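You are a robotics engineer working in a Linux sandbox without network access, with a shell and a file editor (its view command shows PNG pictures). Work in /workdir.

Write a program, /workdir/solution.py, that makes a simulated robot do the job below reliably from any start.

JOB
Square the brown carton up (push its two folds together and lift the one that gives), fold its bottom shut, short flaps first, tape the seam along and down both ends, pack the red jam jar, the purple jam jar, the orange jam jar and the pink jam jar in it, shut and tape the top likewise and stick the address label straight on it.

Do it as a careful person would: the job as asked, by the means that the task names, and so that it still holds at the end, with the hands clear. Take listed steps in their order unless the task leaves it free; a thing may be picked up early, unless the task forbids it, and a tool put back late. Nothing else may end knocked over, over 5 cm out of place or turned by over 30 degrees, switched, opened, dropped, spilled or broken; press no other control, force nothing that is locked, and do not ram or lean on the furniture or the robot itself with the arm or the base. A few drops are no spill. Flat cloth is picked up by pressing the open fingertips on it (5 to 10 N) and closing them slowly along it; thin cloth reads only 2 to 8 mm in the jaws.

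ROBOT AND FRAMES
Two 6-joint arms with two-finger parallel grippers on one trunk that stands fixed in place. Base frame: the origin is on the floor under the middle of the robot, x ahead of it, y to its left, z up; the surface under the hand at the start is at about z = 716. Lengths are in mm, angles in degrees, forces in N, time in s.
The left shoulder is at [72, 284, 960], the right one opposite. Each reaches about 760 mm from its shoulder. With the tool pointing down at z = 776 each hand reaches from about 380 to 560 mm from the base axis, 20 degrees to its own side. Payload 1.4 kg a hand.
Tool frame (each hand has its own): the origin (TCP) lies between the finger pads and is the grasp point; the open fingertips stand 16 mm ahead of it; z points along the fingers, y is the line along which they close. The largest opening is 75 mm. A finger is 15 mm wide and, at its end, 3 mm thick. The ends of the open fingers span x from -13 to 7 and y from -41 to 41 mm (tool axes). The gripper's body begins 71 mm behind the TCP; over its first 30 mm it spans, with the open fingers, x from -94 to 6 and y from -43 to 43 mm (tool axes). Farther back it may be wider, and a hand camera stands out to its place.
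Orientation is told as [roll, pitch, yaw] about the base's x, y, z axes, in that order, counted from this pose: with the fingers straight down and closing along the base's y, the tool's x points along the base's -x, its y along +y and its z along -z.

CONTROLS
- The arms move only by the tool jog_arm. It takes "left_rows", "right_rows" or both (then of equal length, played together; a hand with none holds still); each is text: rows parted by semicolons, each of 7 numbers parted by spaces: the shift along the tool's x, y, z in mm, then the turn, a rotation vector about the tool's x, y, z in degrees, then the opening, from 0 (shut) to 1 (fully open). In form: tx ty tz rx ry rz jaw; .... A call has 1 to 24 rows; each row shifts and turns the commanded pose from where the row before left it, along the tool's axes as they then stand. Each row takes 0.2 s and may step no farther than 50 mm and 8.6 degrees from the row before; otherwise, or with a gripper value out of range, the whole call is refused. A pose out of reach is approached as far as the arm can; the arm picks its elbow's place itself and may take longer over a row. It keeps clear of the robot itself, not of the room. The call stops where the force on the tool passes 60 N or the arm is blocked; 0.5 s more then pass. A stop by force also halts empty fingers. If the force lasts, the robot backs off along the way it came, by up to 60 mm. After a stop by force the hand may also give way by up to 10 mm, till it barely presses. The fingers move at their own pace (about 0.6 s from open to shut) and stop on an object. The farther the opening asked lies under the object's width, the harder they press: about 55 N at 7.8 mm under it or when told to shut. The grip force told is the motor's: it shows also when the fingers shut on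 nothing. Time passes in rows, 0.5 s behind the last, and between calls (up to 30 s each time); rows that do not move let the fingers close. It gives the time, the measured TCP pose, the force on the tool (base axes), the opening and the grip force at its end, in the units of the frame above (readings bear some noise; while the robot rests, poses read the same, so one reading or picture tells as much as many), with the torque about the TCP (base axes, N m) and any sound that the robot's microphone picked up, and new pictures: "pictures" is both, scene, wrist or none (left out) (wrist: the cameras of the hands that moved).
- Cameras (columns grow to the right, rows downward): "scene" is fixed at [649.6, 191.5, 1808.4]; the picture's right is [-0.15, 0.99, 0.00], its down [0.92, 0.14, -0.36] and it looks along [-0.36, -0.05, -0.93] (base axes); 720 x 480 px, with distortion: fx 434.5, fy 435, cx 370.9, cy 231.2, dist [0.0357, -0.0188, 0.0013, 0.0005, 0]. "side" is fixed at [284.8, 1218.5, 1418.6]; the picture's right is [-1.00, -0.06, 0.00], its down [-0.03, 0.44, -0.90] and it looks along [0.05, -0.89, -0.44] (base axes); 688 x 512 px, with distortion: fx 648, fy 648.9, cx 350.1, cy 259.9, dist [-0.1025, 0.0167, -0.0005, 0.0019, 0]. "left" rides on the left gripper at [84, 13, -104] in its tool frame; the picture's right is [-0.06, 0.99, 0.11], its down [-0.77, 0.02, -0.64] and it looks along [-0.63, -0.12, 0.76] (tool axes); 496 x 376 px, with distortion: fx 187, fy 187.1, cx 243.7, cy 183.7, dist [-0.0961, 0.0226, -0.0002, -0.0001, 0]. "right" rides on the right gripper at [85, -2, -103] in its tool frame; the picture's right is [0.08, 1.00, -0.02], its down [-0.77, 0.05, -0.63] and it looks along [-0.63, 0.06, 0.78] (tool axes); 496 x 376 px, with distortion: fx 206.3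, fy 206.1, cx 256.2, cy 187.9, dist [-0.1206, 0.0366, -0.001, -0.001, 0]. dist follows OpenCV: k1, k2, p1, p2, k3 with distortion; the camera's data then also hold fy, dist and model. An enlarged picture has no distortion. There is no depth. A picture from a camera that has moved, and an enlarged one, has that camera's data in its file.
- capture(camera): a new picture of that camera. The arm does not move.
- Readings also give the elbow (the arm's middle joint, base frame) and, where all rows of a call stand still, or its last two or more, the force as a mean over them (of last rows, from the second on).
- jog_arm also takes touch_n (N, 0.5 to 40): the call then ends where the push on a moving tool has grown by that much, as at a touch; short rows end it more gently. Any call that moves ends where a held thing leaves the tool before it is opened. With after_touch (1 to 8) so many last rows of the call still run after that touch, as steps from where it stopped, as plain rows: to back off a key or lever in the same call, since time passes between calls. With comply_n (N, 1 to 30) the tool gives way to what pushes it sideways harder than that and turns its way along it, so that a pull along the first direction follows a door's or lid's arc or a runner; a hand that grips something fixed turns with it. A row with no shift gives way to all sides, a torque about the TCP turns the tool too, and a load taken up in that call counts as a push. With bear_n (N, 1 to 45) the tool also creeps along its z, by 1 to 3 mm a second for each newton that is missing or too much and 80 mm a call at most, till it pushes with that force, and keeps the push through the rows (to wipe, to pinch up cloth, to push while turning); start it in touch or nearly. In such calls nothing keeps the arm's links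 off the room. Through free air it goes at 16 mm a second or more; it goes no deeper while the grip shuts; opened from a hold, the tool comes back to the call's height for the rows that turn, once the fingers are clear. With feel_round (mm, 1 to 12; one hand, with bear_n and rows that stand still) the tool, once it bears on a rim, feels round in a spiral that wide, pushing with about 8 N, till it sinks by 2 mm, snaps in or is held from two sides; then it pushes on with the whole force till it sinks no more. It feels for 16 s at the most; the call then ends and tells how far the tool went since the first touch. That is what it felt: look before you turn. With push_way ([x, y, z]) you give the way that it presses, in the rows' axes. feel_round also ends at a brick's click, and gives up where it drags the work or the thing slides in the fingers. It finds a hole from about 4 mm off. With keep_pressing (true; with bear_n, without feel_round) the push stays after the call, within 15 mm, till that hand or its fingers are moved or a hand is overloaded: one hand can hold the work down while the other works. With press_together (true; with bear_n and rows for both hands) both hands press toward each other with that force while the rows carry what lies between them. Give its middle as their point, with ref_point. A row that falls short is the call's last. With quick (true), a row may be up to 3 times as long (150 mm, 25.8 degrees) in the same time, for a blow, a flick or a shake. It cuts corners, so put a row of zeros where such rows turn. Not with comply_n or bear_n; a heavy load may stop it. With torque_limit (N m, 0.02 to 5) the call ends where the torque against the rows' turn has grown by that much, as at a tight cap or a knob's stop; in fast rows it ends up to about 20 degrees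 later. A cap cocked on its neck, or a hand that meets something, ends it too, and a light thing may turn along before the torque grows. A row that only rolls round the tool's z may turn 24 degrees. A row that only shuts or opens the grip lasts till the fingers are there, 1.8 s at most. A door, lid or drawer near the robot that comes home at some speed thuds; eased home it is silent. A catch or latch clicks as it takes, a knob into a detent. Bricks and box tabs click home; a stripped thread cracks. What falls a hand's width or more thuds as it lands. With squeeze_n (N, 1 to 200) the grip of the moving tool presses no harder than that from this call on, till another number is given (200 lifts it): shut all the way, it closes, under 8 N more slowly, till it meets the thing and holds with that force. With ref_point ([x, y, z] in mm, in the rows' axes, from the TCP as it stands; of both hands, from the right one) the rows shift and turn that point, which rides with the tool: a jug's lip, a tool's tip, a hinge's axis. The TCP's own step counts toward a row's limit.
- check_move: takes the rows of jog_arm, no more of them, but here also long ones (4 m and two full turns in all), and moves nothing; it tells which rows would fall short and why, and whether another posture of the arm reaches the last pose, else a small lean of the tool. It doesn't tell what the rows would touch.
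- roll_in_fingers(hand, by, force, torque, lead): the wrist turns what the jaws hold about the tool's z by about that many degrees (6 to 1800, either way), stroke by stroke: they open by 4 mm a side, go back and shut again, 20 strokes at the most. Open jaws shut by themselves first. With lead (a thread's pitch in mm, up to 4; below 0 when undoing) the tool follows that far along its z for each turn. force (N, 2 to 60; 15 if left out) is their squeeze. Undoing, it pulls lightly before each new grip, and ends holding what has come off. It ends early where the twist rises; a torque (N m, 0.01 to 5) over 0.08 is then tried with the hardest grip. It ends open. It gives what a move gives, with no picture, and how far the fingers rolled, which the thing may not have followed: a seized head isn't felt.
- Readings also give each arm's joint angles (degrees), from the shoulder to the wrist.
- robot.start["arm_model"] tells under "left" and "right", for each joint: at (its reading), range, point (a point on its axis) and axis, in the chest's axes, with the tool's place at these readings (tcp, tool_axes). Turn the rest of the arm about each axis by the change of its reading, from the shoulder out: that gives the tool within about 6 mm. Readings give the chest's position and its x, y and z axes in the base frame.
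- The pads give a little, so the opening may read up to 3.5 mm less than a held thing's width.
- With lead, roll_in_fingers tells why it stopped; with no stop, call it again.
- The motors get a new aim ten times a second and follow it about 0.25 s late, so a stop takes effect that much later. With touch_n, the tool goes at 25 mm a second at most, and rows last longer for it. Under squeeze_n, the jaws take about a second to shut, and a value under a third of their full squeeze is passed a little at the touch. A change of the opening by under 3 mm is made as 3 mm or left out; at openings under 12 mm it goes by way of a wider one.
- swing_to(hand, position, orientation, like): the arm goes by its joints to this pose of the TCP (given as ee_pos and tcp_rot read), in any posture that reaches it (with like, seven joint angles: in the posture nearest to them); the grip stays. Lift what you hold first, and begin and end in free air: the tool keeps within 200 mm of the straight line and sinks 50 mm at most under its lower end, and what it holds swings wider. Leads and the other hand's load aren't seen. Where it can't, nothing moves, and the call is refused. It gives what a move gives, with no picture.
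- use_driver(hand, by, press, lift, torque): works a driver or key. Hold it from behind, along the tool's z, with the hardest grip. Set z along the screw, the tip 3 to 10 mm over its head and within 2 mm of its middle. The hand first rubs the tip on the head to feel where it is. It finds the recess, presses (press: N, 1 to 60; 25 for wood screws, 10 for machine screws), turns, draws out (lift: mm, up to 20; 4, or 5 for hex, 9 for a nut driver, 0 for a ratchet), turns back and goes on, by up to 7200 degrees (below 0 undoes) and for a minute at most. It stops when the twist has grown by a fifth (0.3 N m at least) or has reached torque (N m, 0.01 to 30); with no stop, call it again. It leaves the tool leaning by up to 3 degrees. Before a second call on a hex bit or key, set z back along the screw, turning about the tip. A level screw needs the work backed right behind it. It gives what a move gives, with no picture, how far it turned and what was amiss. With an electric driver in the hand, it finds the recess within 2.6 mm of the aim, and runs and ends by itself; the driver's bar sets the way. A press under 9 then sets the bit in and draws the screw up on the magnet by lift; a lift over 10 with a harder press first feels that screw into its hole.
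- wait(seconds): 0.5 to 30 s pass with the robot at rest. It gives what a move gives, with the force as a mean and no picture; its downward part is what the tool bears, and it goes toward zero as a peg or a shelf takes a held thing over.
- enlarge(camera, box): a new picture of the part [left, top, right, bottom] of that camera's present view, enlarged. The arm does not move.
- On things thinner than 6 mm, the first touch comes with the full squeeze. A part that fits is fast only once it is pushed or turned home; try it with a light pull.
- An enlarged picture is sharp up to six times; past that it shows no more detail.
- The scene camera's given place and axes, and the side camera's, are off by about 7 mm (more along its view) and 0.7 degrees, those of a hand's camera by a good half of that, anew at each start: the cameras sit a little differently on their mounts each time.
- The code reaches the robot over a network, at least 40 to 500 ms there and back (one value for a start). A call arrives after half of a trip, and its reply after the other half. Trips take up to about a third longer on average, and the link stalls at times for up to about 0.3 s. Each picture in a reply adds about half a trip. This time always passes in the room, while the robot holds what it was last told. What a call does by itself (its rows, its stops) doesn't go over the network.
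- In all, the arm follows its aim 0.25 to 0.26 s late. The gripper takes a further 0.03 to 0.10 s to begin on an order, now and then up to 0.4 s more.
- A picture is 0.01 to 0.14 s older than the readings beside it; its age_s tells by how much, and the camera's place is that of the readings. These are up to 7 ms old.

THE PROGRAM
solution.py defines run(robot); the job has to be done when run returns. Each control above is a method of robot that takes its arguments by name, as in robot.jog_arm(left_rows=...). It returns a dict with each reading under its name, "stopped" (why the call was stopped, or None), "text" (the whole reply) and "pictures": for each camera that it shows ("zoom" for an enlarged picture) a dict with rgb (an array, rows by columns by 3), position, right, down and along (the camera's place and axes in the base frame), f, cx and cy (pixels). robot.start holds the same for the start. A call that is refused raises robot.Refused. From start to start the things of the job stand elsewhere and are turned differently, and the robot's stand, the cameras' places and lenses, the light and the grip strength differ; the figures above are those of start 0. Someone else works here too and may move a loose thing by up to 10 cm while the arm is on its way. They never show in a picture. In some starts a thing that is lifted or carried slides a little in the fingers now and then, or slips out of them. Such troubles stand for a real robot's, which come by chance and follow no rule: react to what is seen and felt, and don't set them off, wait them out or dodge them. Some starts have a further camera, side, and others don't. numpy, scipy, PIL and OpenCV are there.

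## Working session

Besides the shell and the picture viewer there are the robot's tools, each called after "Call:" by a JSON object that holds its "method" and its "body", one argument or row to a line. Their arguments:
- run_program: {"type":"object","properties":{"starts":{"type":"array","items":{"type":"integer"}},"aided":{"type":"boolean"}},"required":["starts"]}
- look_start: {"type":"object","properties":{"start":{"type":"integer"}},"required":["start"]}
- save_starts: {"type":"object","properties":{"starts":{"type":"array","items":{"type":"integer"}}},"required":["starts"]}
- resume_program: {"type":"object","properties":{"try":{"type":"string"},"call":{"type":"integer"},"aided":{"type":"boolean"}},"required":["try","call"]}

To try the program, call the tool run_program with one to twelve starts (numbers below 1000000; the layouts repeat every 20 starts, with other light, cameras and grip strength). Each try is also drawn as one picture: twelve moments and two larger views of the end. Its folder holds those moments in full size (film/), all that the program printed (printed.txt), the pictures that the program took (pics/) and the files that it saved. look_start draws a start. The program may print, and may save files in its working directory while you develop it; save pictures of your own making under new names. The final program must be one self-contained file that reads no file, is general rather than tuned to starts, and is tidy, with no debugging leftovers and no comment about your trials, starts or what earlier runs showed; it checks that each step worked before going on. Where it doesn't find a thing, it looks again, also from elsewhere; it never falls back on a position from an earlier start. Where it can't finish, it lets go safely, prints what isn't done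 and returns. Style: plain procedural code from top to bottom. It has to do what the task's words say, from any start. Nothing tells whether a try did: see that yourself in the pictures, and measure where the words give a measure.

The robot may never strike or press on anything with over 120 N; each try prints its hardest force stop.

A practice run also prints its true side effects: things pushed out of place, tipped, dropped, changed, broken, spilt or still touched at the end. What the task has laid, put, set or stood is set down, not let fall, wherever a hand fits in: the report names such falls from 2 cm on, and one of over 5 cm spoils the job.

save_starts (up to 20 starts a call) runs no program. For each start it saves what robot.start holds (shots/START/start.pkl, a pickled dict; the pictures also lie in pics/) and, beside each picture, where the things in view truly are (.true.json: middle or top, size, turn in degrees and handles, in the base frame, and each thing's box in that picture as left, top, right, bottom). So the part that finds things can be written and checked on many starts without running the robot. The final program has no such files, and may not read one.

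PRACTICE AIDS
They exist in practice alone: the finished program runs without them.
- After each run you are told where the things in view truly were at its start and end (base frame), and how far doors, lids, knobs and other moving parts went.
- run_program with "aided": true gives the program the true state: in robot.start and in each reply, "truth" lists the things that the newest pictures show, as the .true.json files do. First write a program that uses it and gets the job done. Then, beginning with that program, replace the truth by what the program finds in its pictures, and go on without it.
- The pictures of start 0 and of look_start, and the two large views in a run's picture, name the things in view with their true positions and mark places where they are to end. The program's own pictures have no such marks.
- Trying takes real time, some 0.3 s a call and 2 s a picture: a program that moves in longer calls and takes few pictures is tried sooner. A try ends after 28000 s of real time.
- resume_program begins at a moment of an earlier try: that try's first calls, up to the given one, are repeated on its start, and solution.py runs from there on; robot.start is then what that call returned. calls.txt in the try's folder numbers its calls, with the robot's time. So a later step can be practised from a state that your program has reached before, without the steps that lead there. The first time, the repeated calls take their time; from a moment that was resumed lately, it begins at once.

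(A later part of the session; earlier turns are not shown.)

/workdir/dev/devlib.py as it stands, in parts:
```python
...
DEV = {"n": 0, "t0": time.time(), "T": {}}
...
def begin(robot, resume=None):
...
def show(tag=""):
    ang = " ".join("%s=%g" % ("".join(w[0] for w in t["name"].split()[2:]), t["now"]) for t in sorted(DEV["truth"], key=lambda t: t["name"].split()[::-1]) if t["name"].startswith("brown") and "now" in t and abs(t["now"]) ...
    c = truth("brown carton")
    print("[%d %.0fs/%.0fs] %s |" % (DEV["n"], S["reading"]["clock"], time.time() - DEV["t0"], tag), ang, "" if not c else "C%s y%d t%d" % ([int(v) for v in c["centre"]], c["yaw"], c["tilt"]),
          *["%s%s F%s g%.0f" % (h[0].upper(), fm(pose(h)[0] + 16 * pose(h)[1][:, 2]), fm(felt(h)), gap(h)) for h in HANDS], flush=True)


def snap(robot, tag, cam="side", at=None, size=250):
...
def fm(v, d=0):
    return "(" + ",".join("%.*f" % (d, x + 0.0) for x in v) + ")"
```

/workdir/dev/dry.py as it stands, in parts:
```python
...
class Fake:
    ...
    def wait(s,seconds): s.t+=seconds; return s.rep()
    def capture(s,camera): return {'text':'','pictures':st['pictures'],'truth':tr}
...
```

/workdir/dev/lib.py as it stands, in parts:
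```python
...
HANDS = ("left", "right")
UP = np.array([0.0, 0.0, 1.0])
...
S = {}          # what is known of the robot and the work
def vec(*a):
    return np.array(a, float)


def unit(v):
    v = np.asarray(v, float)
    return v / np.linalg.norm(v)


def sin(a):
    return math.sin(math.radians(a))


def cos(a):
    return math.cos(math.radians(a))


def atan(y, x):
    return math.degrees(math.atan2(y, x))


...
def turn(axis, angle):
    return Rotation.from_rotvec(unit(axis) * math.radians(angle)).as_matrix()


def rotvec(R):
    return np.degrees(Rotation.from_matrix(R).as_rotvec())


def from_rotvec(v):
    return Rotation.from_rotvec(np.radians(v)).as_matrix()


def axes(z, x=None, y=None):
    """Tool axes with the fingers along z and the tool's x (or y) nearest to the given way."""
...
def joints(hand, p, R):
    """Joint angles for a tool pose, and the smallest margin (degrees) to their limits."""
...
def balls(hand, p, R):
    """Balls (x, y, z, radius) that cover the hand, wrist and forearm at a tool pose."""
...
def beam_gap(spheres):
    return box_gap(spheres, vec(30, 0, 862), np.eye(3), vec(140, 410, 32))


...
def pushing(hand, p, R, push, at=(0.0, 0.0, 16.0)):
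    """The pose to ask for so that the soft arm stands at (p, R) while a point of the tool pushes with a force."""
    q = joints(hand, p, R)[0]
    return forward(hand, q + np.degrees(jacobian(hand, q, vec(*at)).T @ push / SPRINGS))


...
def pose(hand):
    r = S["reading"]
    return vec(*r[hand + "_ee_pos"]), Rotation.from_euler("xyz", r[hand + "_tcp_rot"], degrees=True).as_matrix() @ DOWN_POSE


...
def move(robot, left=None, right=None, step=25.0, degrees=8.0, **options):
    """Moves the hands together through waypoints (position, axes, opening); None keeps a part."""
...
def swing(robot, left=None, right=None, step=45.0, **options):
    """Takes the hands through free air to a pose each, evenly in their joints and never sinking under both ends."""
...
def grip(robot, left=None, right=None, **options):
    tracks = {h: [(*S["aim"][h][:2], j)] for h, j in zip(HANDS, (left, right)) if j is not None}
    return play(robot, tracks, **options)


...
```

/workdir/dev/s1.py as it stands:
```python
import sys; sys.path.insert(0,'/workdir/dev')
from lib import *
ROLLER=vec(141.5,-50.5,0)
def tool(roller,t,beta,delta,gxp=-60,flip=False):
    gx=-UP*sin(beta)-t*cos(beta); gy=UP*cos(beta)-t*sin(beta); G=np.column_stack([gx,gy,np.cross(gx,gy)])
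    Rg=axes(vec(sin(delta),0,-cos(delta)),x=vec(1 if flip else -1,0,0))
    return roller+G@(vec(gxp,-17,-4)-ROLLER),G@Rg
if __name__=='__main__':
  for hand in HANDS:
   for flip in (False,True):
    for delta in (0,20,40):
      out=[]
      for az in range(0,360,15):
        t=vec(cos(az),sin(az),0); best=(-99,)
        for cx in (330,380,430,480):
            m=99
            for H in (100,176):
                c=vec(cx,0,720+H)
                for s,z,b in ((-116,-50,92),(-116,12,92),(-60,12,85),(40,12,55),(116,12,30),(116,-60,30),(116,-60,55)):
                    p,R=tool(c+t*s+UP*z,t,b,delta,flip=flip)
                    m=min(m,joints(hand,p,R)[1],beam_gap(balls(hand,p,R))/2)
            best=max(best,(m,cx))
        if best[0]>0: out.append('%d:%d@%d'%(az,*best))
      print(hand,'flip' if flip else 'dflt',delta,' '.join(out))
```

View /workdir/out/a.png

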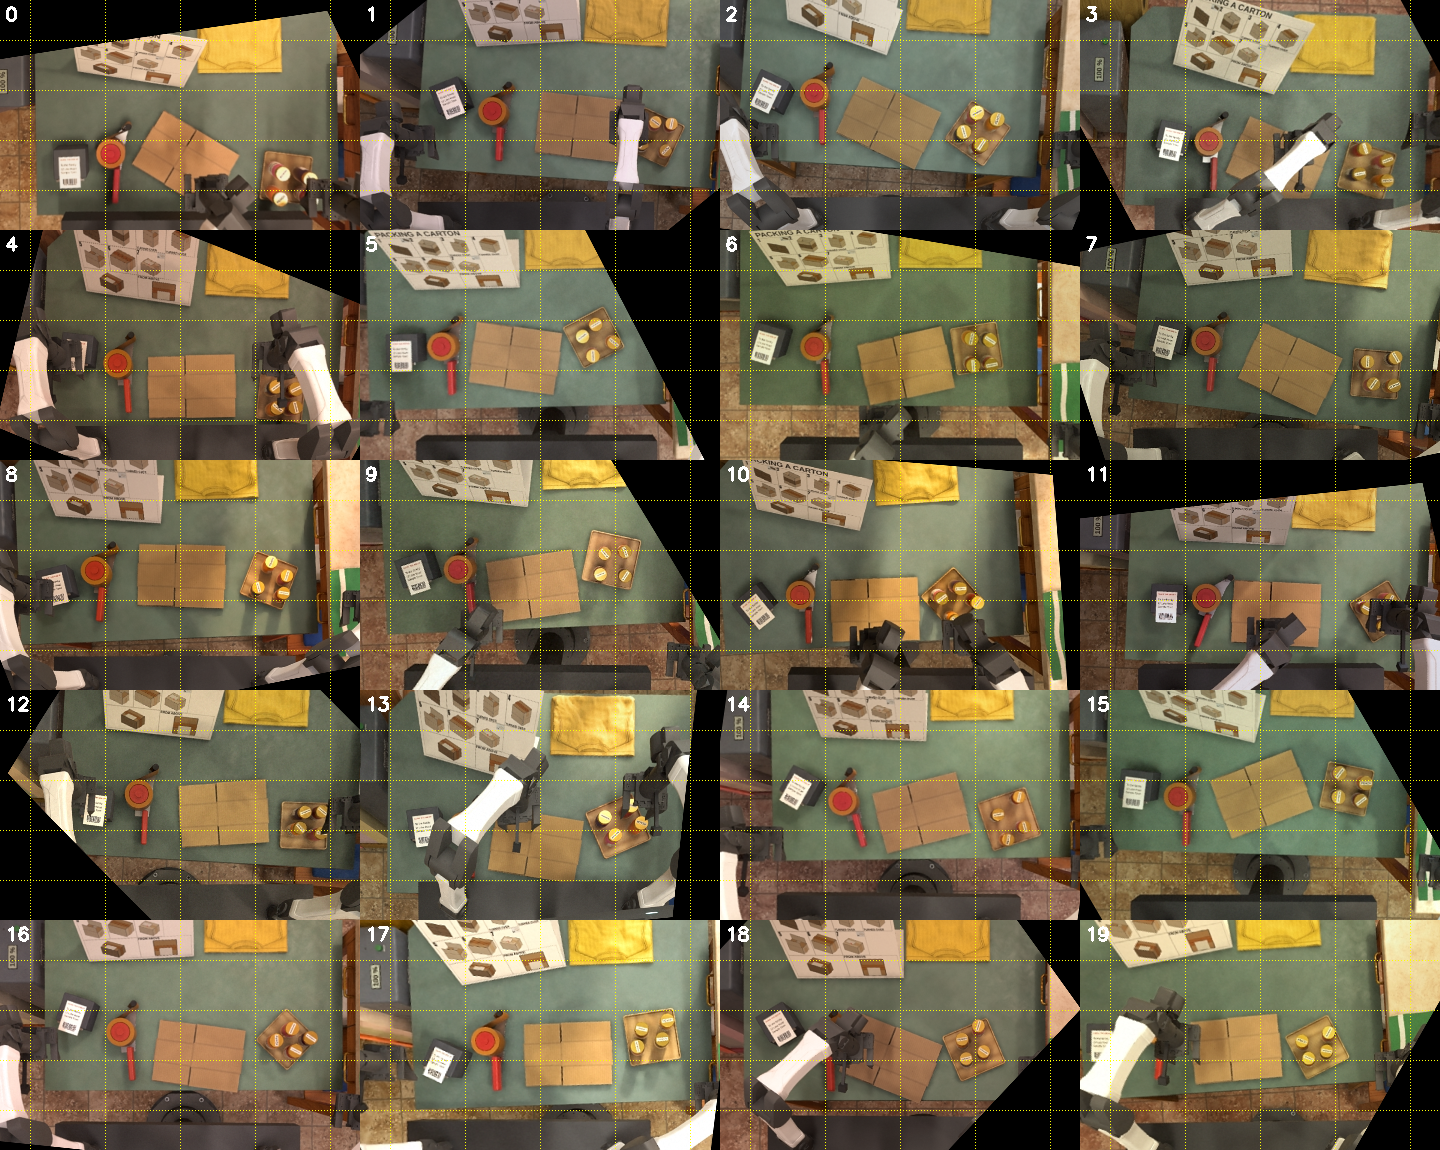

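```bash
cd /workdir && python3 - <<'E'
import re
s=open('dev/lib.py').read()
s=s.replace('''    return Rotation.from_rotvec(unit(axis) * math.radians(angle)).as_matrix()''','''    return from_rotvec(unit(axis) * angle)''')
s=s.replace('''    return Rotation.from_rotvec(np.radians(v)).as_matrix()''','''    return cv2.Rodrigues(np.radians(v))[0]''')
s=s.replace('''    return v / np.linalg.norm(v)''','''    return v / math.sqrt(v @ v)''')
open('dev/lib.py','w').write(s)
E
cat > dev/s2.py <<'E'
import sys,itertools; sys.path.insert(0,'/workdir/dev')
from lib import *
from s1 import tool
def tip(p,R,at=(0,0,16)): return p-R@vec(*at),R
def lean(way,a,x):
    return axes(unit(way)*sin(a)-UP*cos(a),x=x)
def score(seq):
    m=[99,99,99]
    for l,r in seq:
        B=[]
        for h,x in zip(HANDS,(l,r)):
            if x is None: continue
            m[0]=min(m[0],joints(h,*x)[1]*2); B.append(balls(h,*x)); m[1]=min(m[1],beam_gap(B[-1]))
        if len(B)==2:
            a,b=B; m[2]=min(m[2],(np.linalg.norm(a[:,None,:3]-b[None,:,:3],axis=2)-a[:,None,3]-b[None,:,3]).min())
    return min(m)
def best(f,*grids):
    return max((score(f(*g)),g) for g in itertools.product(*grids))
if __name__=='__main__':
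 for az in (20,30,40):
  t=vec(cos(az),sin(az),0); b=np.cross(UP,t)
  for x,y in ((370,-50),(410,-50),(450,-50),(370,30),(410,30),(450,30),(370,100),(410,100)):
    o=[]
    cs=[vec(x,y,720+H) for H in (100,175)]
    def gun(d): return [(tool(c+t*s+UP*z,t,be,d,-44,True),None) for c in cs for s,z,be in ((-130,-50,98),(-116,12,92),(40,12,55),(116,12,30),(116,-60,30),(116,-60,55))]
    def hold(L,ph): 
        w=turn(UP,ph)@b; return [(None,tip(c+t*s+b*15,lean(w,L,w))) for c in cs for s in (30,-55)]
    def short(l1,o1,l2,o2):
        RL=axes(-UP-b*l1-t*o1,x=b); RR=axes(-UP+b*l2+t*o2,x=-b)
        return [(tip(c+t*s+UP*z,RL),tip(c-t*s+UP*z,RR)) for c in cs for s,z in ((125,60),(56,-15))]
    def long(l1,o1,o2):
        RL=axes(-UP-b*l1+t*o1,x=-t); RR=axes(-UP+b*l1+t*o2,x=-t)
        return [(tip(c+b*s+UP*z,RL),tip(c-b*s+UP*z,RR)) for c in cs for s,z in ((125,60),(25,0))]
    def clamp(a1,a2):
        RL=lean(-b,35,-t); RR=lean(b,35,-t)
        return [(tip(vec(x,y,720+z)+b*78,turn(b,-a1+k)@RL),tip(vec(x,y,720+z)-b*78,turn(b,-a2+k)@RR)) for k,z in ((0,124),(0,104),(45,175),(90,104),(90,50))]
    print(az,x,y,*['%s %d %s'%(f.__name__,*best(f,*g)) for f,g in ((gun,[(0,10,20)]),(hold,[(40,),(-40,-20,0)]),(short,[(.3,.6),(-.2,0,.2),(0,.4),(.3,.7)]),(long,[(.6,),(0,.3),(0,.3)]),(clamp,[(45,60,75),(45,60,75)]))],sep=' | ')
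E
python3 dev/s2.py
```

```text
20 | 370 | -50 | gun -23 (0,) | hold 58 (40, 0) | short 51 (0.6, 0, 0.4, 0.3) | long 42 (0.6, 0, 0.3) | clamp 0 (60, 75)
20 | 410 | -50 | gun 16 (0,) | hold 50 (40, 0) | short 48 (0.6, -0.2, 0.4, 0.7) | long 36 (0.6, 0.3, 0.3) | clamp -12 (75, 75)
20 | 450 | -50 | gun -43 (0,) | hold 30 (40, 0) | short -25 (0.6, -0.2, 0.4, 0.7) | long 19 (0.6, 0.3, 0.3) | clamp -97 (75, 75)
20 | 370 | 30 | gun -23 (0,) | hold 27 (40, 0) | short 52 (0.6, 0, 0.4, 0.3) | long 42 (0.6, 0, 0.3) | clamp 0 (60, 75)
20 | 410 | 30 | gun 16 (0,) | hold 35 (40, 0) | short 48 (0.6, -0.2, 0.4, 0.7) | long 42 (0.6, 0, 0.3) | clamp -40 (75, 75)
20 | 450 | 30 | gun -29 (0,) | hold 32 (40, 0) | short 57 (0.6, -0.2, 0.4, 0.7) | long 28 (0.6, 0.3, 0.3) | clamp -117 (75, 75)
20 | 370 | 100 | gun -23 (0,) | hold 5 (40, 0) | short 50 (0.6, 0, 0.4, 0.3) | long 42 (0.6, 0, 0.3) | clamp -4 (45, 75)
20 | 410 | 100 | gun -5 (0,) | hold 14 (40, 0) | short 48 (0.6, -0.2, 0.4, 0.7) | long 42 (0.6, 0, 0.3) | clamp -75 (75, 75)
30 | 370 | -50 | gun -10 (20,) | hold 41 (40, 0) | short 52 (0.6, 0, 0.4, 0.3) | long 24 (0.6, 0.3, 0.3) | clamp -12 (60, 75)
30 | 410 | -50 | gun 11 (0,) | hold 34 (40, -20) | short 50 (0.6, 0, 0.4, 0.3) | long 6 (0.6, 0.3, 0.3) | clamp -92 (75, 75)
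30 | 450 | -50 | gun 35 (0,) | hold 38 (40, -20) | short 35 (0.6, -0.2, 0.4, 0.7) | long -53 (0.6, 0.3, 0.3) | clamp -170 (75, 75)
30 | 370 | 30 | gun -10 (20,) | hold 47 (40, 0) | short 52 (0.6, 0, 0.4, 0.3) | long 35 (0.6, 0.3, 0.3) | clamp -47 (75, 75)
30 | 410 | 30 | gun 11 (0,) | hold 23 (40, 0) | short 52 (0.6, 0, 0.4, 0.7) | long 14 (0.6, 0.3, 0.3) | clamp -123 (75, 75)
30 | 450 | 30 | gun 22 (0,) | hold 15 (40, -20) | short 58 (0.6, -0.2, 0.4, 0.7) | long -54 (0.6, 0.3, 0.3) | clamp -200 (75, 75)
30 | 370 | 100 | gun -28 (0,) | hold 36 (40, 0) | short 52 (0.6, 0, 0.4, 0.3) | long 38 (0.6, 0, 0.3) | clamp -92 (75, 75)
30 | 410 | 100 | gun 5 (0,) | hold -9 (40, -20) | short 52 (0.6, 0, 0.4, 0.7) | long -9 (0.6, 0.3, 0.3) | clamp -166 (75, 75)
40 | 370 | -50 | gun -10 (20,) | hold 55 (40, -20) | short 44 (0.6, 0.2, 0, 0.3) | long -3 (0.6, 0.3, 0.3) | clamp -79 (75, 75)
40 | 410 | -50 | gun 12 (0,) | hold 55 (40, -20) | short 50 (0.6, 0.2, 0, 0.3) | long -66 (0.6, 0.3, 0.3) | clamp -156 (75, 75)
40 | 450 | -50 | gun 44 (0,) | hold 36 (40, -20) | short 49 (0.6, -0.2, 0, 0.7) | long -136 (0.6, 0.3, 0.3) | clamp -233 (75, 75)
40 | 370 | 30 | gun -10 (20,) | hold 29 (40, -20) | short 65 (0.6, 0.2, 0.4, 0.3) | long 0 (0.6, 0.3, 0.3) | clamp -123 (75, 75)
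40 | 410 | 30 | gun 12 (0,) | hold 35 (40, -20) | short 59 (0.6, 0, 0.4, 0.7) | long -73 (0.6, 0.3, 0.3) | clamp -197 (75, 75)
40 | 450 | 30 | gun 41 (10,) | hold 39 (40, -20) | short 60 (0.6, 0, 0, 0.7) | long -143 (0.6, 0.3, 0.3) | clamp -273 (75, 75)
40 | 370 | 100 | gun -10 (20,) | hold 10 (40, -20) | short 57 (0.6, 0.2, 0.4, 0.3) | long -30 (0.6, 0.3, 0.3) | clamp -175 (75, 75)
40 | 410 | 100 | gun 12 (0,) | hold 17 (40, -20) | short 60 (0.6, 0, 0.4, 0.7) | long -97 (0.6, 0.3, 0.3) | clamp -248 (75, 75)
```

```bash
cd /workdir && cat > dev/aid.py <<'E'

def true_box(end):
    """Box frame from truth: columns a (long, away from the robot), b, n (towards the given end)."""
    P,Q=[],[]
    side={'front':(0,0,-76.75),'back':(0,0,76.75),'right':(101.75,0,0),'left':(-101.75,0,0)}
    for t in DEV['truth']:
        w=t['name'].split()
        if w[0]!='brown' or w[-1]=='inside': continue
        if len(w)==2: P.append(side['front']); Q.append(t['centre'])
        elif w[-1]=='wall': P.append(side[w[2]]); Q.append(t['centre'])
        elif w[-1]=='flap':
            P.append(vec(*side[w[2]])+vec(0,(48.2 if w[2] in('front','back') else 44.4)*(1 if w[3]=='top' else -1),0)); Q.append(t['pivot'])
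    P,Q=np.array(P,float),np.array(Q,float)
    A=Rotation.align_vectors(Q-Q.mean(0),P-P.mean(0))[0].as_matrix()
    c=Q.mean(0)-A@P.mean(0); n=A[:,1]*(1 if end=='top' else -1); a=A[:,0]*np.sign(A[0,0]+A[1,0])
    return c,np.column_stack([a,np.cross(n,a),n])

def bshow(tag,end='bottom'):
    show(tag)
    try:
        c,B=true_box(end); print('    box',fm(c),'az %.0f'%atan(B[1,0],B[0,0]),'n',fm(B[:,2],2))
    except Exception as e: print(e)
E
cat > dev/steps.py <<'E'

def tip(p, R, jaw=None, at=(0, 0, 16)):
    return p - R @ vec(*at), R, jaw


def press(hand, p, R, push, at=(0, 0, 16)):
    return pushing(hand, p - R @ vec(*at), R, push, at)


def lean(way, angle, x):
    return axes(unit(way) * sin(angle) - UP * cos(angle), x=x)


PARK = {"left": (vec(330, 380, 980), lean(vec(1, 0, 0), 15, vec(-1, 0, 0))), "right": (vec(330, -380, 980), lean(vec(1, 0, 0), 15, vec(-1, 0, 0)))}


def stand_up(robot):
    c, B = true_box('bottom')
    at, G = vec(-101.75, -22, 100), axes(vec(0, sin(45), -cos(45)), x=vec(0, -1, 0))
    p, R = c + B @ at, B @ G
    swing(robot, right=(p - R[:, 2] * 110 - B[:, 0] * 60, R, 0.9))
    move(robot, right=[(p - R[:, 2] * 90,), (p,)], step=15)
    grip(robot, right=0)
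    bshow('pinched')
    goal, E = vec(410, 30, S['table'] + 124), turn(UP, 22)
    spin = rotvec(E @ B.T)
    way = []
    for k in np.linspace(0, 1, 15):
        A = from_rotvec(spin * k) @ B
        m = c + (goal - c) * k
        m[2] = S['table'] + 35 + np.abs(A[2]) @ vec(104, 79, 125)
        way.append((m + A @ at, A @ G))
    move(robot, right=way, step=15)
    bshow('turned')
    move(robot, right=(goal + E @ at - UP * 2,), step=8)
    bshow('down')
    grip(robot, right=0.6)
    move(robot, right=(goal + E @ (at - G[:, 2] * 75),), step=15)
    bshow('free')


def fold(robot, end, c, B, pair, angles, radius, dwell):
    a, b, n = B.T
    if pair == 'short':
        out, half, high = a, 101.75, 44.4
        tools = {'left': axes(-UP - b * .6 + a * .1, x=b), 'right': axes(-UP + b * .4 + a * .5, x=-b)}
    else:
        out, half, high = b, 76.75, 48.2
        tools = {'left': axes(-UP - b * .6 + a * .1, x=-a), 'right': axes(-UP + b * .6 + a * .3, x=-a)}
    def at(angle, push, extra=0):
        ways = {}
        for h, s in zip(HANDS, (1, -1)):
            along, normal = n * cos(angle) - s * out * sin(angle), s * out * cos(angle) + n * sin(angle)
            ways[h] = (*press(h, c + s * out * half + n * high + along * radius + normal * 4 + extra * UP, tools[h], -normal * push), 0.0)
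        return ways
    swing(robot, **at(-55, 0, 70))
    move(robot, **at(-55, 0))
    last = -55
    for angle in angles:
        path = [at(k, np.interp(k, [0, 25], [0, 6])) for k in np.linspace(last, angle, 2 + int((angle - last) / 8))]
        move(robot, **{h: [w[h] for w in path] for h in HANDS}, step=12)
        bshow('%s %d' % (pair, angle), end)
        last = angle
    robot.wait(seconds=dwell)
    return at
E
cat > dev/e10.py <<'E'
def run(robot):
    robot=begin(robot,('020_start8',42)); S['table']=726
    p,R=pose('left')
    move(robot,left=[(p+UP*22,R),(p+UP*22-R[:,2]*70,)],right=(pose('right')[0]+vec(-40,-30,40),))
    move(robot,left=(pose('left')[0]+vec(-20,60,160),))
    swing(robot,left=PARK['left'])
    stand_up(robot)
    robot.capture(camera='scene')
    c,B=true_box('bottom')
    at=fold(robot,'bottom',c,B,'short',(45,90,112),48,6)
    snap(robot,'short','side',c+UP*50,260)
    move(robot,**at(100,0,90),step=15); bshow('released')
    robot.capture(camera='scene')
    c,B=true_box('bottom')
    at=fold(robot,'bottom',c,B,'long',(15,45,92),55,6)
    snap(robot,'long','side',c+UP*50,260)
    move(robot,**at(80,0,90),step=15); bshow('released')
    snap(robot,'rel','side',c+UP*50,260)
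E
./mk dev/aid.py dev/steps.py dev/e10.py && python3 dev/dry.py 8
```

```text
dry time 0Traceback (most recent call last):
  File "/workdir/dev/dry.py", line 44, in <module>
    with contextlib.redirect_stdout(b): M.run(f)
                                        ~~~~~^^^
  File "/workdir/solution.py", line 442, in run
    robot=begin(robot,('020_start8',42)); S['table']=726
  File "/workdir/solution.py", line 294, in begin
    S.update(pickle.load(open("/workdir/runs/%s/state/%d.pkl" % resume, "rb")))
                         ~~~~^^^^^^^^^^^^^^^^^^^^^^^^^^^^^^^^^^^^^^^^^^^^^^^^
FileNotFoundError: [Errno 2] No such file or directory: '/workdir/runs/020_start8/state/42.pkl'
```

```bash
cd /workdir && ls && ls dev && cat mk && cat dev/lib.py
```

```text
__pycache__
dev
mk
out
pics
runs
shots
solution.py
start0
v
aid.py
beam.py
devlib.py
dry.py
e1.py
e10.py
e2.py
e3.py
e4.py
e5.py
e6.py
e7.py
e8.py
e9.py
fit1.py
g.py
geo.py
grid.py
gun0.py
lib.py
m.py
maps.py
mont.py
s1.py
s2.py
steps.py
stiff.py
#!/bin/bash
cd /workdir; cat dev/lib.py dev/devlib.py "$@" > solution.py; python3 -m py_compile solution.py
import math
import re
import numpy as np
import cv2
from scipy.spatial.transform import Rotation

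HANDS = ("left", "right")
UP = np.array([0.0, 0.0, 1.0])
DOWN_POSE = np.diag([-1.0, 1.0, -1.0])
BASE = {"left": np.array([60.0, 300.0, 960.0]), "right": np.array([60.0, -300.0, 960.0])}
LIMITS = np.array([[-140, 140], [-88, 118], [16, 175], [-88, 88], [2, 178], [-118, 118]], float)
SPRINGS = np.array([80, 80, 80, 10, 10, 10], float)     # N m per radian of the soft joints
S = {}          # what is known of the robot and the work


def vec(*a):
    return np.array(a, float)


def unit(v):
    v = np.asarray(v, float)
    return v / math.sqrt(v @ v)


def sin(a):
    return math.sin(math.radians(a))


def cos(a):
    return math.cos(math.radians(a))


def atan(y, x):
    return math.degrees(math.atan2(y, x))


def wrap(a, period=360.0):
    return (a + period / 2) % period - period / 2


def turn(axis, angle):
    return from_rotvec(unit(axis) * angle)


def rotvec(R):
    return np.degrees(Rotation.from_matrix(R).as_rotvec())


def from_rotvec(v):
    return cv2.Rodrigues(np.radians(v))[0]


def axes(z, x=None, y=None):
    """Tool axes with the fingers along z and the tool's x (or y) nearest to the given way."""
    z = unit(z)
    if x is None:
        x = np.cross(y, z)
    x = unit(x - z * np.dot(x, z))
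    return np.column_stack([x, np.cross(z, x), z])


def joints(hand, p, R):
    """Joint angles for a tool pose, and the smallest margin (degrees) to their limits."""
    w = p - 166.3 * R[:, 2] - 44.0 * R[:, 0] - BASE[hand]
    q1 = atan(w[1], w[0])
    A = turn(UP, -q1) @ R
    z = A[:, 2]
    pitch = atan(-z[0], -z[2])
    side = -math.degrees(math.asin(np.clip(z[1], -1, 1)))
    B = (turn((0, 1, 0), pitch) @ turn((-1, 0, 0), side) @ DOWN_POSE).T @ A
    r = math.hypot(w[0], w[1]) - 20 + 74 * sin(pitch)
    h = w[2] + 74 * cos(pitch)
    d = math.hypot(r, h)
    bend = math.degrees(math.acos(np.clip((d * d - 264 ** 2 - 252.24 ** 2) / (2 * 264 * 252.24), -1, 1)))
    q2 = atan(r, h) - atan(252.24 * sin(bend), 264 + 252.24 * cos(bend))
    q3 = bend + 13.76
    q = vec(q1, q2, q3, 180 + pitch - q2 - q3, 90 + side, atan(B[1, 0], B[0, 0]))
    margin = min((q - LIMITS[:, 0]).min(), (LIMITS[:, 1] - q).min())
    return q, margin - max(0.0, d - 516)


def forward(hand, q):
    pitch = q[1] + q[2] + q[3] - 180
    fore = q[1] + q[2] - 13.76
    r = 20 + 264 * sin(q[1]) + 252.24 * sin(fore) - 74 * sin(pitch)
    h = 264 * cos(q[1]) + 252.24 * cos(fore) - 74 * cos(pitch)
    R = turn(UP, q[0]) @ turn((0, 1, 0), pitch) @ turn((-1, 0, 0), q[4] - 90) @ DOWN_POSE @ turn(UP, q[5])
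    return BASE[hand] + vec(r * cos(q[0]), r * sin(q[0]), h) + 166.3 * R[:, 2] + 44 * R[:, 0], R


HAND_BALLS = np.array([(0, 0, 4, 10), (-10, 0, -20, 18), (-16, 0, -46, 23), (-48, 0, -44, 22), (-78, 0, -56, 22),
                       (-12, 26, -75, 19), (-12, -26, -75, 19), (-76, 26, -75, 19), (-76, -26, -75, 19),
                       (-44, 0, -105, 32), (-44, 0, -140, 31), (-44, 0, -172, 31),
                       (25, 0, -118, 10), (55, 0, -118, 10), (91, 0, -116, 20)], float)


def balls(hand, p, R):
    """Balls (x, y, z, radius) that cover the hand, wrist and forearm at a tool pose."""
    q = joints(hand, p, R)[0]
    A = turn(UP, q[0]) @ turn((0, 1, 0), q[1] + q[2] + q[3] - 180)
    w = p - 166.3 * R[:, 2] - 44.0 * R[:, 0]
    elbow = BASE[hand] + turn(UP, q[0]) @ vec(20 + 264 * sin(q[1]), 0, 264 * cos(q[1]))
    knuckle = w + 74 * A[:, 2]
    arm = [(*(w + 62 * A[:, 0]), 36), (*(w + 45 * A[:, 0] + 50 * A[:, 2]), 32), (*knuckle, 40)]
    arm += [(*(knuckle + t * (elbow - knuckle)), 36) for t in (0.25, 0.5, 0.75, 1.0)]
    return np.vstack([np.column_stack([p + HAND_BALLS[:, :3] @ R.T, HAND_BALLS[:, 3]]), arm])


def box_gap(spheres, middle, A, half):
    """The least distance from the balls to a box."""
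    d = np.abs((spheres[:, :3] - middle) @ A) - half
    return float((np.linalg.norm(np.maximum(d, 0), axis=1) + np.minimum(d.max(axis=1), 0) - spheres[:, 3]).min())


def beam_gap(spheres):
    return box_gap(spheres, vec(30, 0, 862), np.eye(3), vec(140, 410, 32))


def jacobian(hand, q, at):
    """Metres per radian that a point of the tool moves with each joint."""
    p, R = forward(hand, q)
    near = [forward(hand, q + 0.01 * e) for e in np.eye(6)]
    return np.array([p2 + R2 @ at - p - R @ at for p2, R2 in near]).T / 1000 / math.radians(0.01)


def pushing(hand, p, R, push, at=(0.0, 0.0, 16.0)):
    """The pose to ask for so that the soft arm stands at (p, R) while a point of the tool pushes with a force."""
    q = joints(hand, p, R)[0]
    return forward(hand, q + np.degrees(jacobian(hand, q, vec(*at)).T @ push / SPRINGS))


def felt(hand, at=(0.0, 0.0, 16.0)):
    """The force with which a point of the tool pushes, from how far the joints give."""
    q = joints(hand, *pose(hand))[0]
    give = np.radians(joints(hand, *S["aim"][hand][:2])[0] - q)
    return np.linalg.lstsq(jacobian(hand, q, vec(*at)).T / SPRINGS[:, None], give, rcond=None)[0]


def pose(hand):
    r = S["reading"]
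    return vec(*r[hand + "_ee_pos"]), Rotation.from_euler("xyz", r[hand + "_tcp_rot"], degrees=True).as_matrix() @ DOWN_POSE


def force(hand):
    return vec(*S["reading"][hand + "_ft_force"])


def gap(hand):
    return S["reading"][hand + "_finger_gap"]


def play(robot, tracks, **options):
    """Sends poses (one a row and hand) in calls of 24 rows. Tells why it stopped, or None."""
    n = max(len(t) for t in tracks.values())
    calls = -(-n // 24)
    size = -(-n // calls)
    for first in range(0, n, size):
        rows, sent = {}, {}
        for hand, track in tracks.items():
            p, R, _ = S["aim"][hand]
            sent[hand] = [S["aim"][hand]]
            text = []
            for i in range(first, min(n, first + size)):
                goal, G, jaw = track[min(i, len(track) - 1)]
                step = np.round(np.r_[R.T @ (goal - p), rotvec(R.T @ G)], 3)
                p, R = p + R @ step[:3], R @ from_rotvec(step[3:])
                sent[hand].append((p, R, jaw))
                text.append(" ".join("%.3f" % v for v in (*step, jaw)))
            rows[hand + "_rows"] = ";".join(text)
        S["reading"] = reply = robot.jog_arm(**rows, **options)
        short = {h: reply[k] for h in HANDS for k in reply if k.startswith(h + " hand out of reach")}
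        stop = reply["stopped"] or " ".join(short.values()) or None
        found = re.search(r"row (\d+)", stop or "")
        for hand, poses in sent.items():
            row = min(max(int(found.group(1)), 1), len(poses) - 1) if found else len(poses) - 1
            (a, A, _), (b, B, jaw) = poses[row - 1], poses[row]
            length = max(np.linalg.norm(b - a), 1e-3)
            part = 1.0
            if reply["stopped"]:
                part = float(np.dot(pose(hand)[0] - a, b - a)) / length ** 2
            elif hand in short:
                missing = re.search(r"short by ([\d.]+)", short[hand])
                part = max(0.0, 1 - float(missing.group(1)) / length) if missing else 0.0
            S["aim"][hand] = (a + part * (b - a), A @ from_rotvec(np.clip(part, 0, 1) * rotvec(A.T @ B)), jaw)
            if stop and "measured one" in stop:
                S["aim"][hand] = (*pose(hand), jaw)
        after_call(reply)  #DEV
        if stop:
            return stop
    return None


def move(robot, left=None, right=None, step=25.0, degrees=8.0, **options):
    """Moves the hands together through waypoints (position, axes, opening); None keeps a part."""
    ways = {h: w if isinstance(w, list) else [w] for h, w in zip(HANDS, (left, right)) if w is not None}
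    tracks = {h: [] for h in ways}
    last = {h: S["aim"][h] for h in ways}
    for i in range(max(len(w) for w in ways.values())):
        goals = {}
        for h, w in ways.items():
            way = (*w[min(i, len(w) - 1)], None, None)
            goals[h] = tuple(old if new is None else new for old, new in zip(last[h], way))
        n = max(1, *(math.ceil(max(np.linalg.norm(g[0] - last[h][0]) / step,
                                   np.linalg.norm(rotvec(last[h][1].T @ g[1])) / degrees) - 1e-6) for h, g in goals.items()))
        for h, (p, R, jaw) in goals.items():
            a, A, _ = last[h]
            spin = rotvec(A.T @ R)
            tracks[h] += [(a + (p - a) * k / n, A @ from_rotvec(spin * k / n), jaw) for k in range(1, n + 1)]
        last = goals
    check_tracks(tracks)  #DEV
    return play(robot, tracks, **options)


def swing(robot, left=None, right=None, step=45.0, **options):
    """Takes the hands through free air to a pose each, evenly in their joints and never sinking under both ends."""
    goals = {h: tuple(o if n is None else n for o, n in zip(S["aim"][h], (*g, None, None)))
             for h, g in zip(HANDS, (left, right)) if g is not None}
    ends = {h: (joints(h, *S["aim"][h][:2])[0], joints(h, *g[:2])[0]) for h, g in goals.items()}
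    for n in range(2, 200):
        tracks, fine = {}, True
        for h, (a, b) in ends.items():
            track = [S["aim"][h]]
            for k in range(1, n + 1):
                p, R = forward(h, a + (b - a) * k / n) if k < n else goals[h][:2]
                p = vec(p[0], p[1], max(p[2], min(track[0][0][2], goals[h][0][2])))
                fine &= np.linalg.norm(p - track[-1][0]) <= step and np.linalg.norm(rotvec(track[-1][1].T @ R)) <= 8.4
                track.append((p, R, goals[h][2]))
            tracks[h] = track[1:]
        if fine:
            break
    check_tracks(tracks)  #DEV
    return play(robot, tracks, **options)


def grip(robot, left=None, right=None, **options):
    tracks = {h: [(*S["aim"][h][:2], j)] for h, j in zip(HANDS, (left, right)) if j is not None}
    return play(robot, tracks, **options)


def project(cam, points):
    """Pixels of base-frame points in a picture."""
    d = np.atleast_2d(points) - cam["position"]
    x, y = d @ cam["right"] / (d @ cam["along"]), d @ cam["down"] / (d @ cam["along"])
    if "dist" in cam:
        k1, k2, p1, p2, k3 = cam["dist"]
        r = x * x + y * y
        g = 1 + r * (k1 + r * (k2 + r * k3))
        x, y = x * g + 2 * p1 * x * y + p2 * (r + 2 * x * x), y * g + p1 * (r + 2 * y * y) + 2 * p2 * x * y
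    return np.column_stack([cam["cx"] + cam["f"] * x, cam["cy"] + cam.get("fy", cam["f"]) * y])
```

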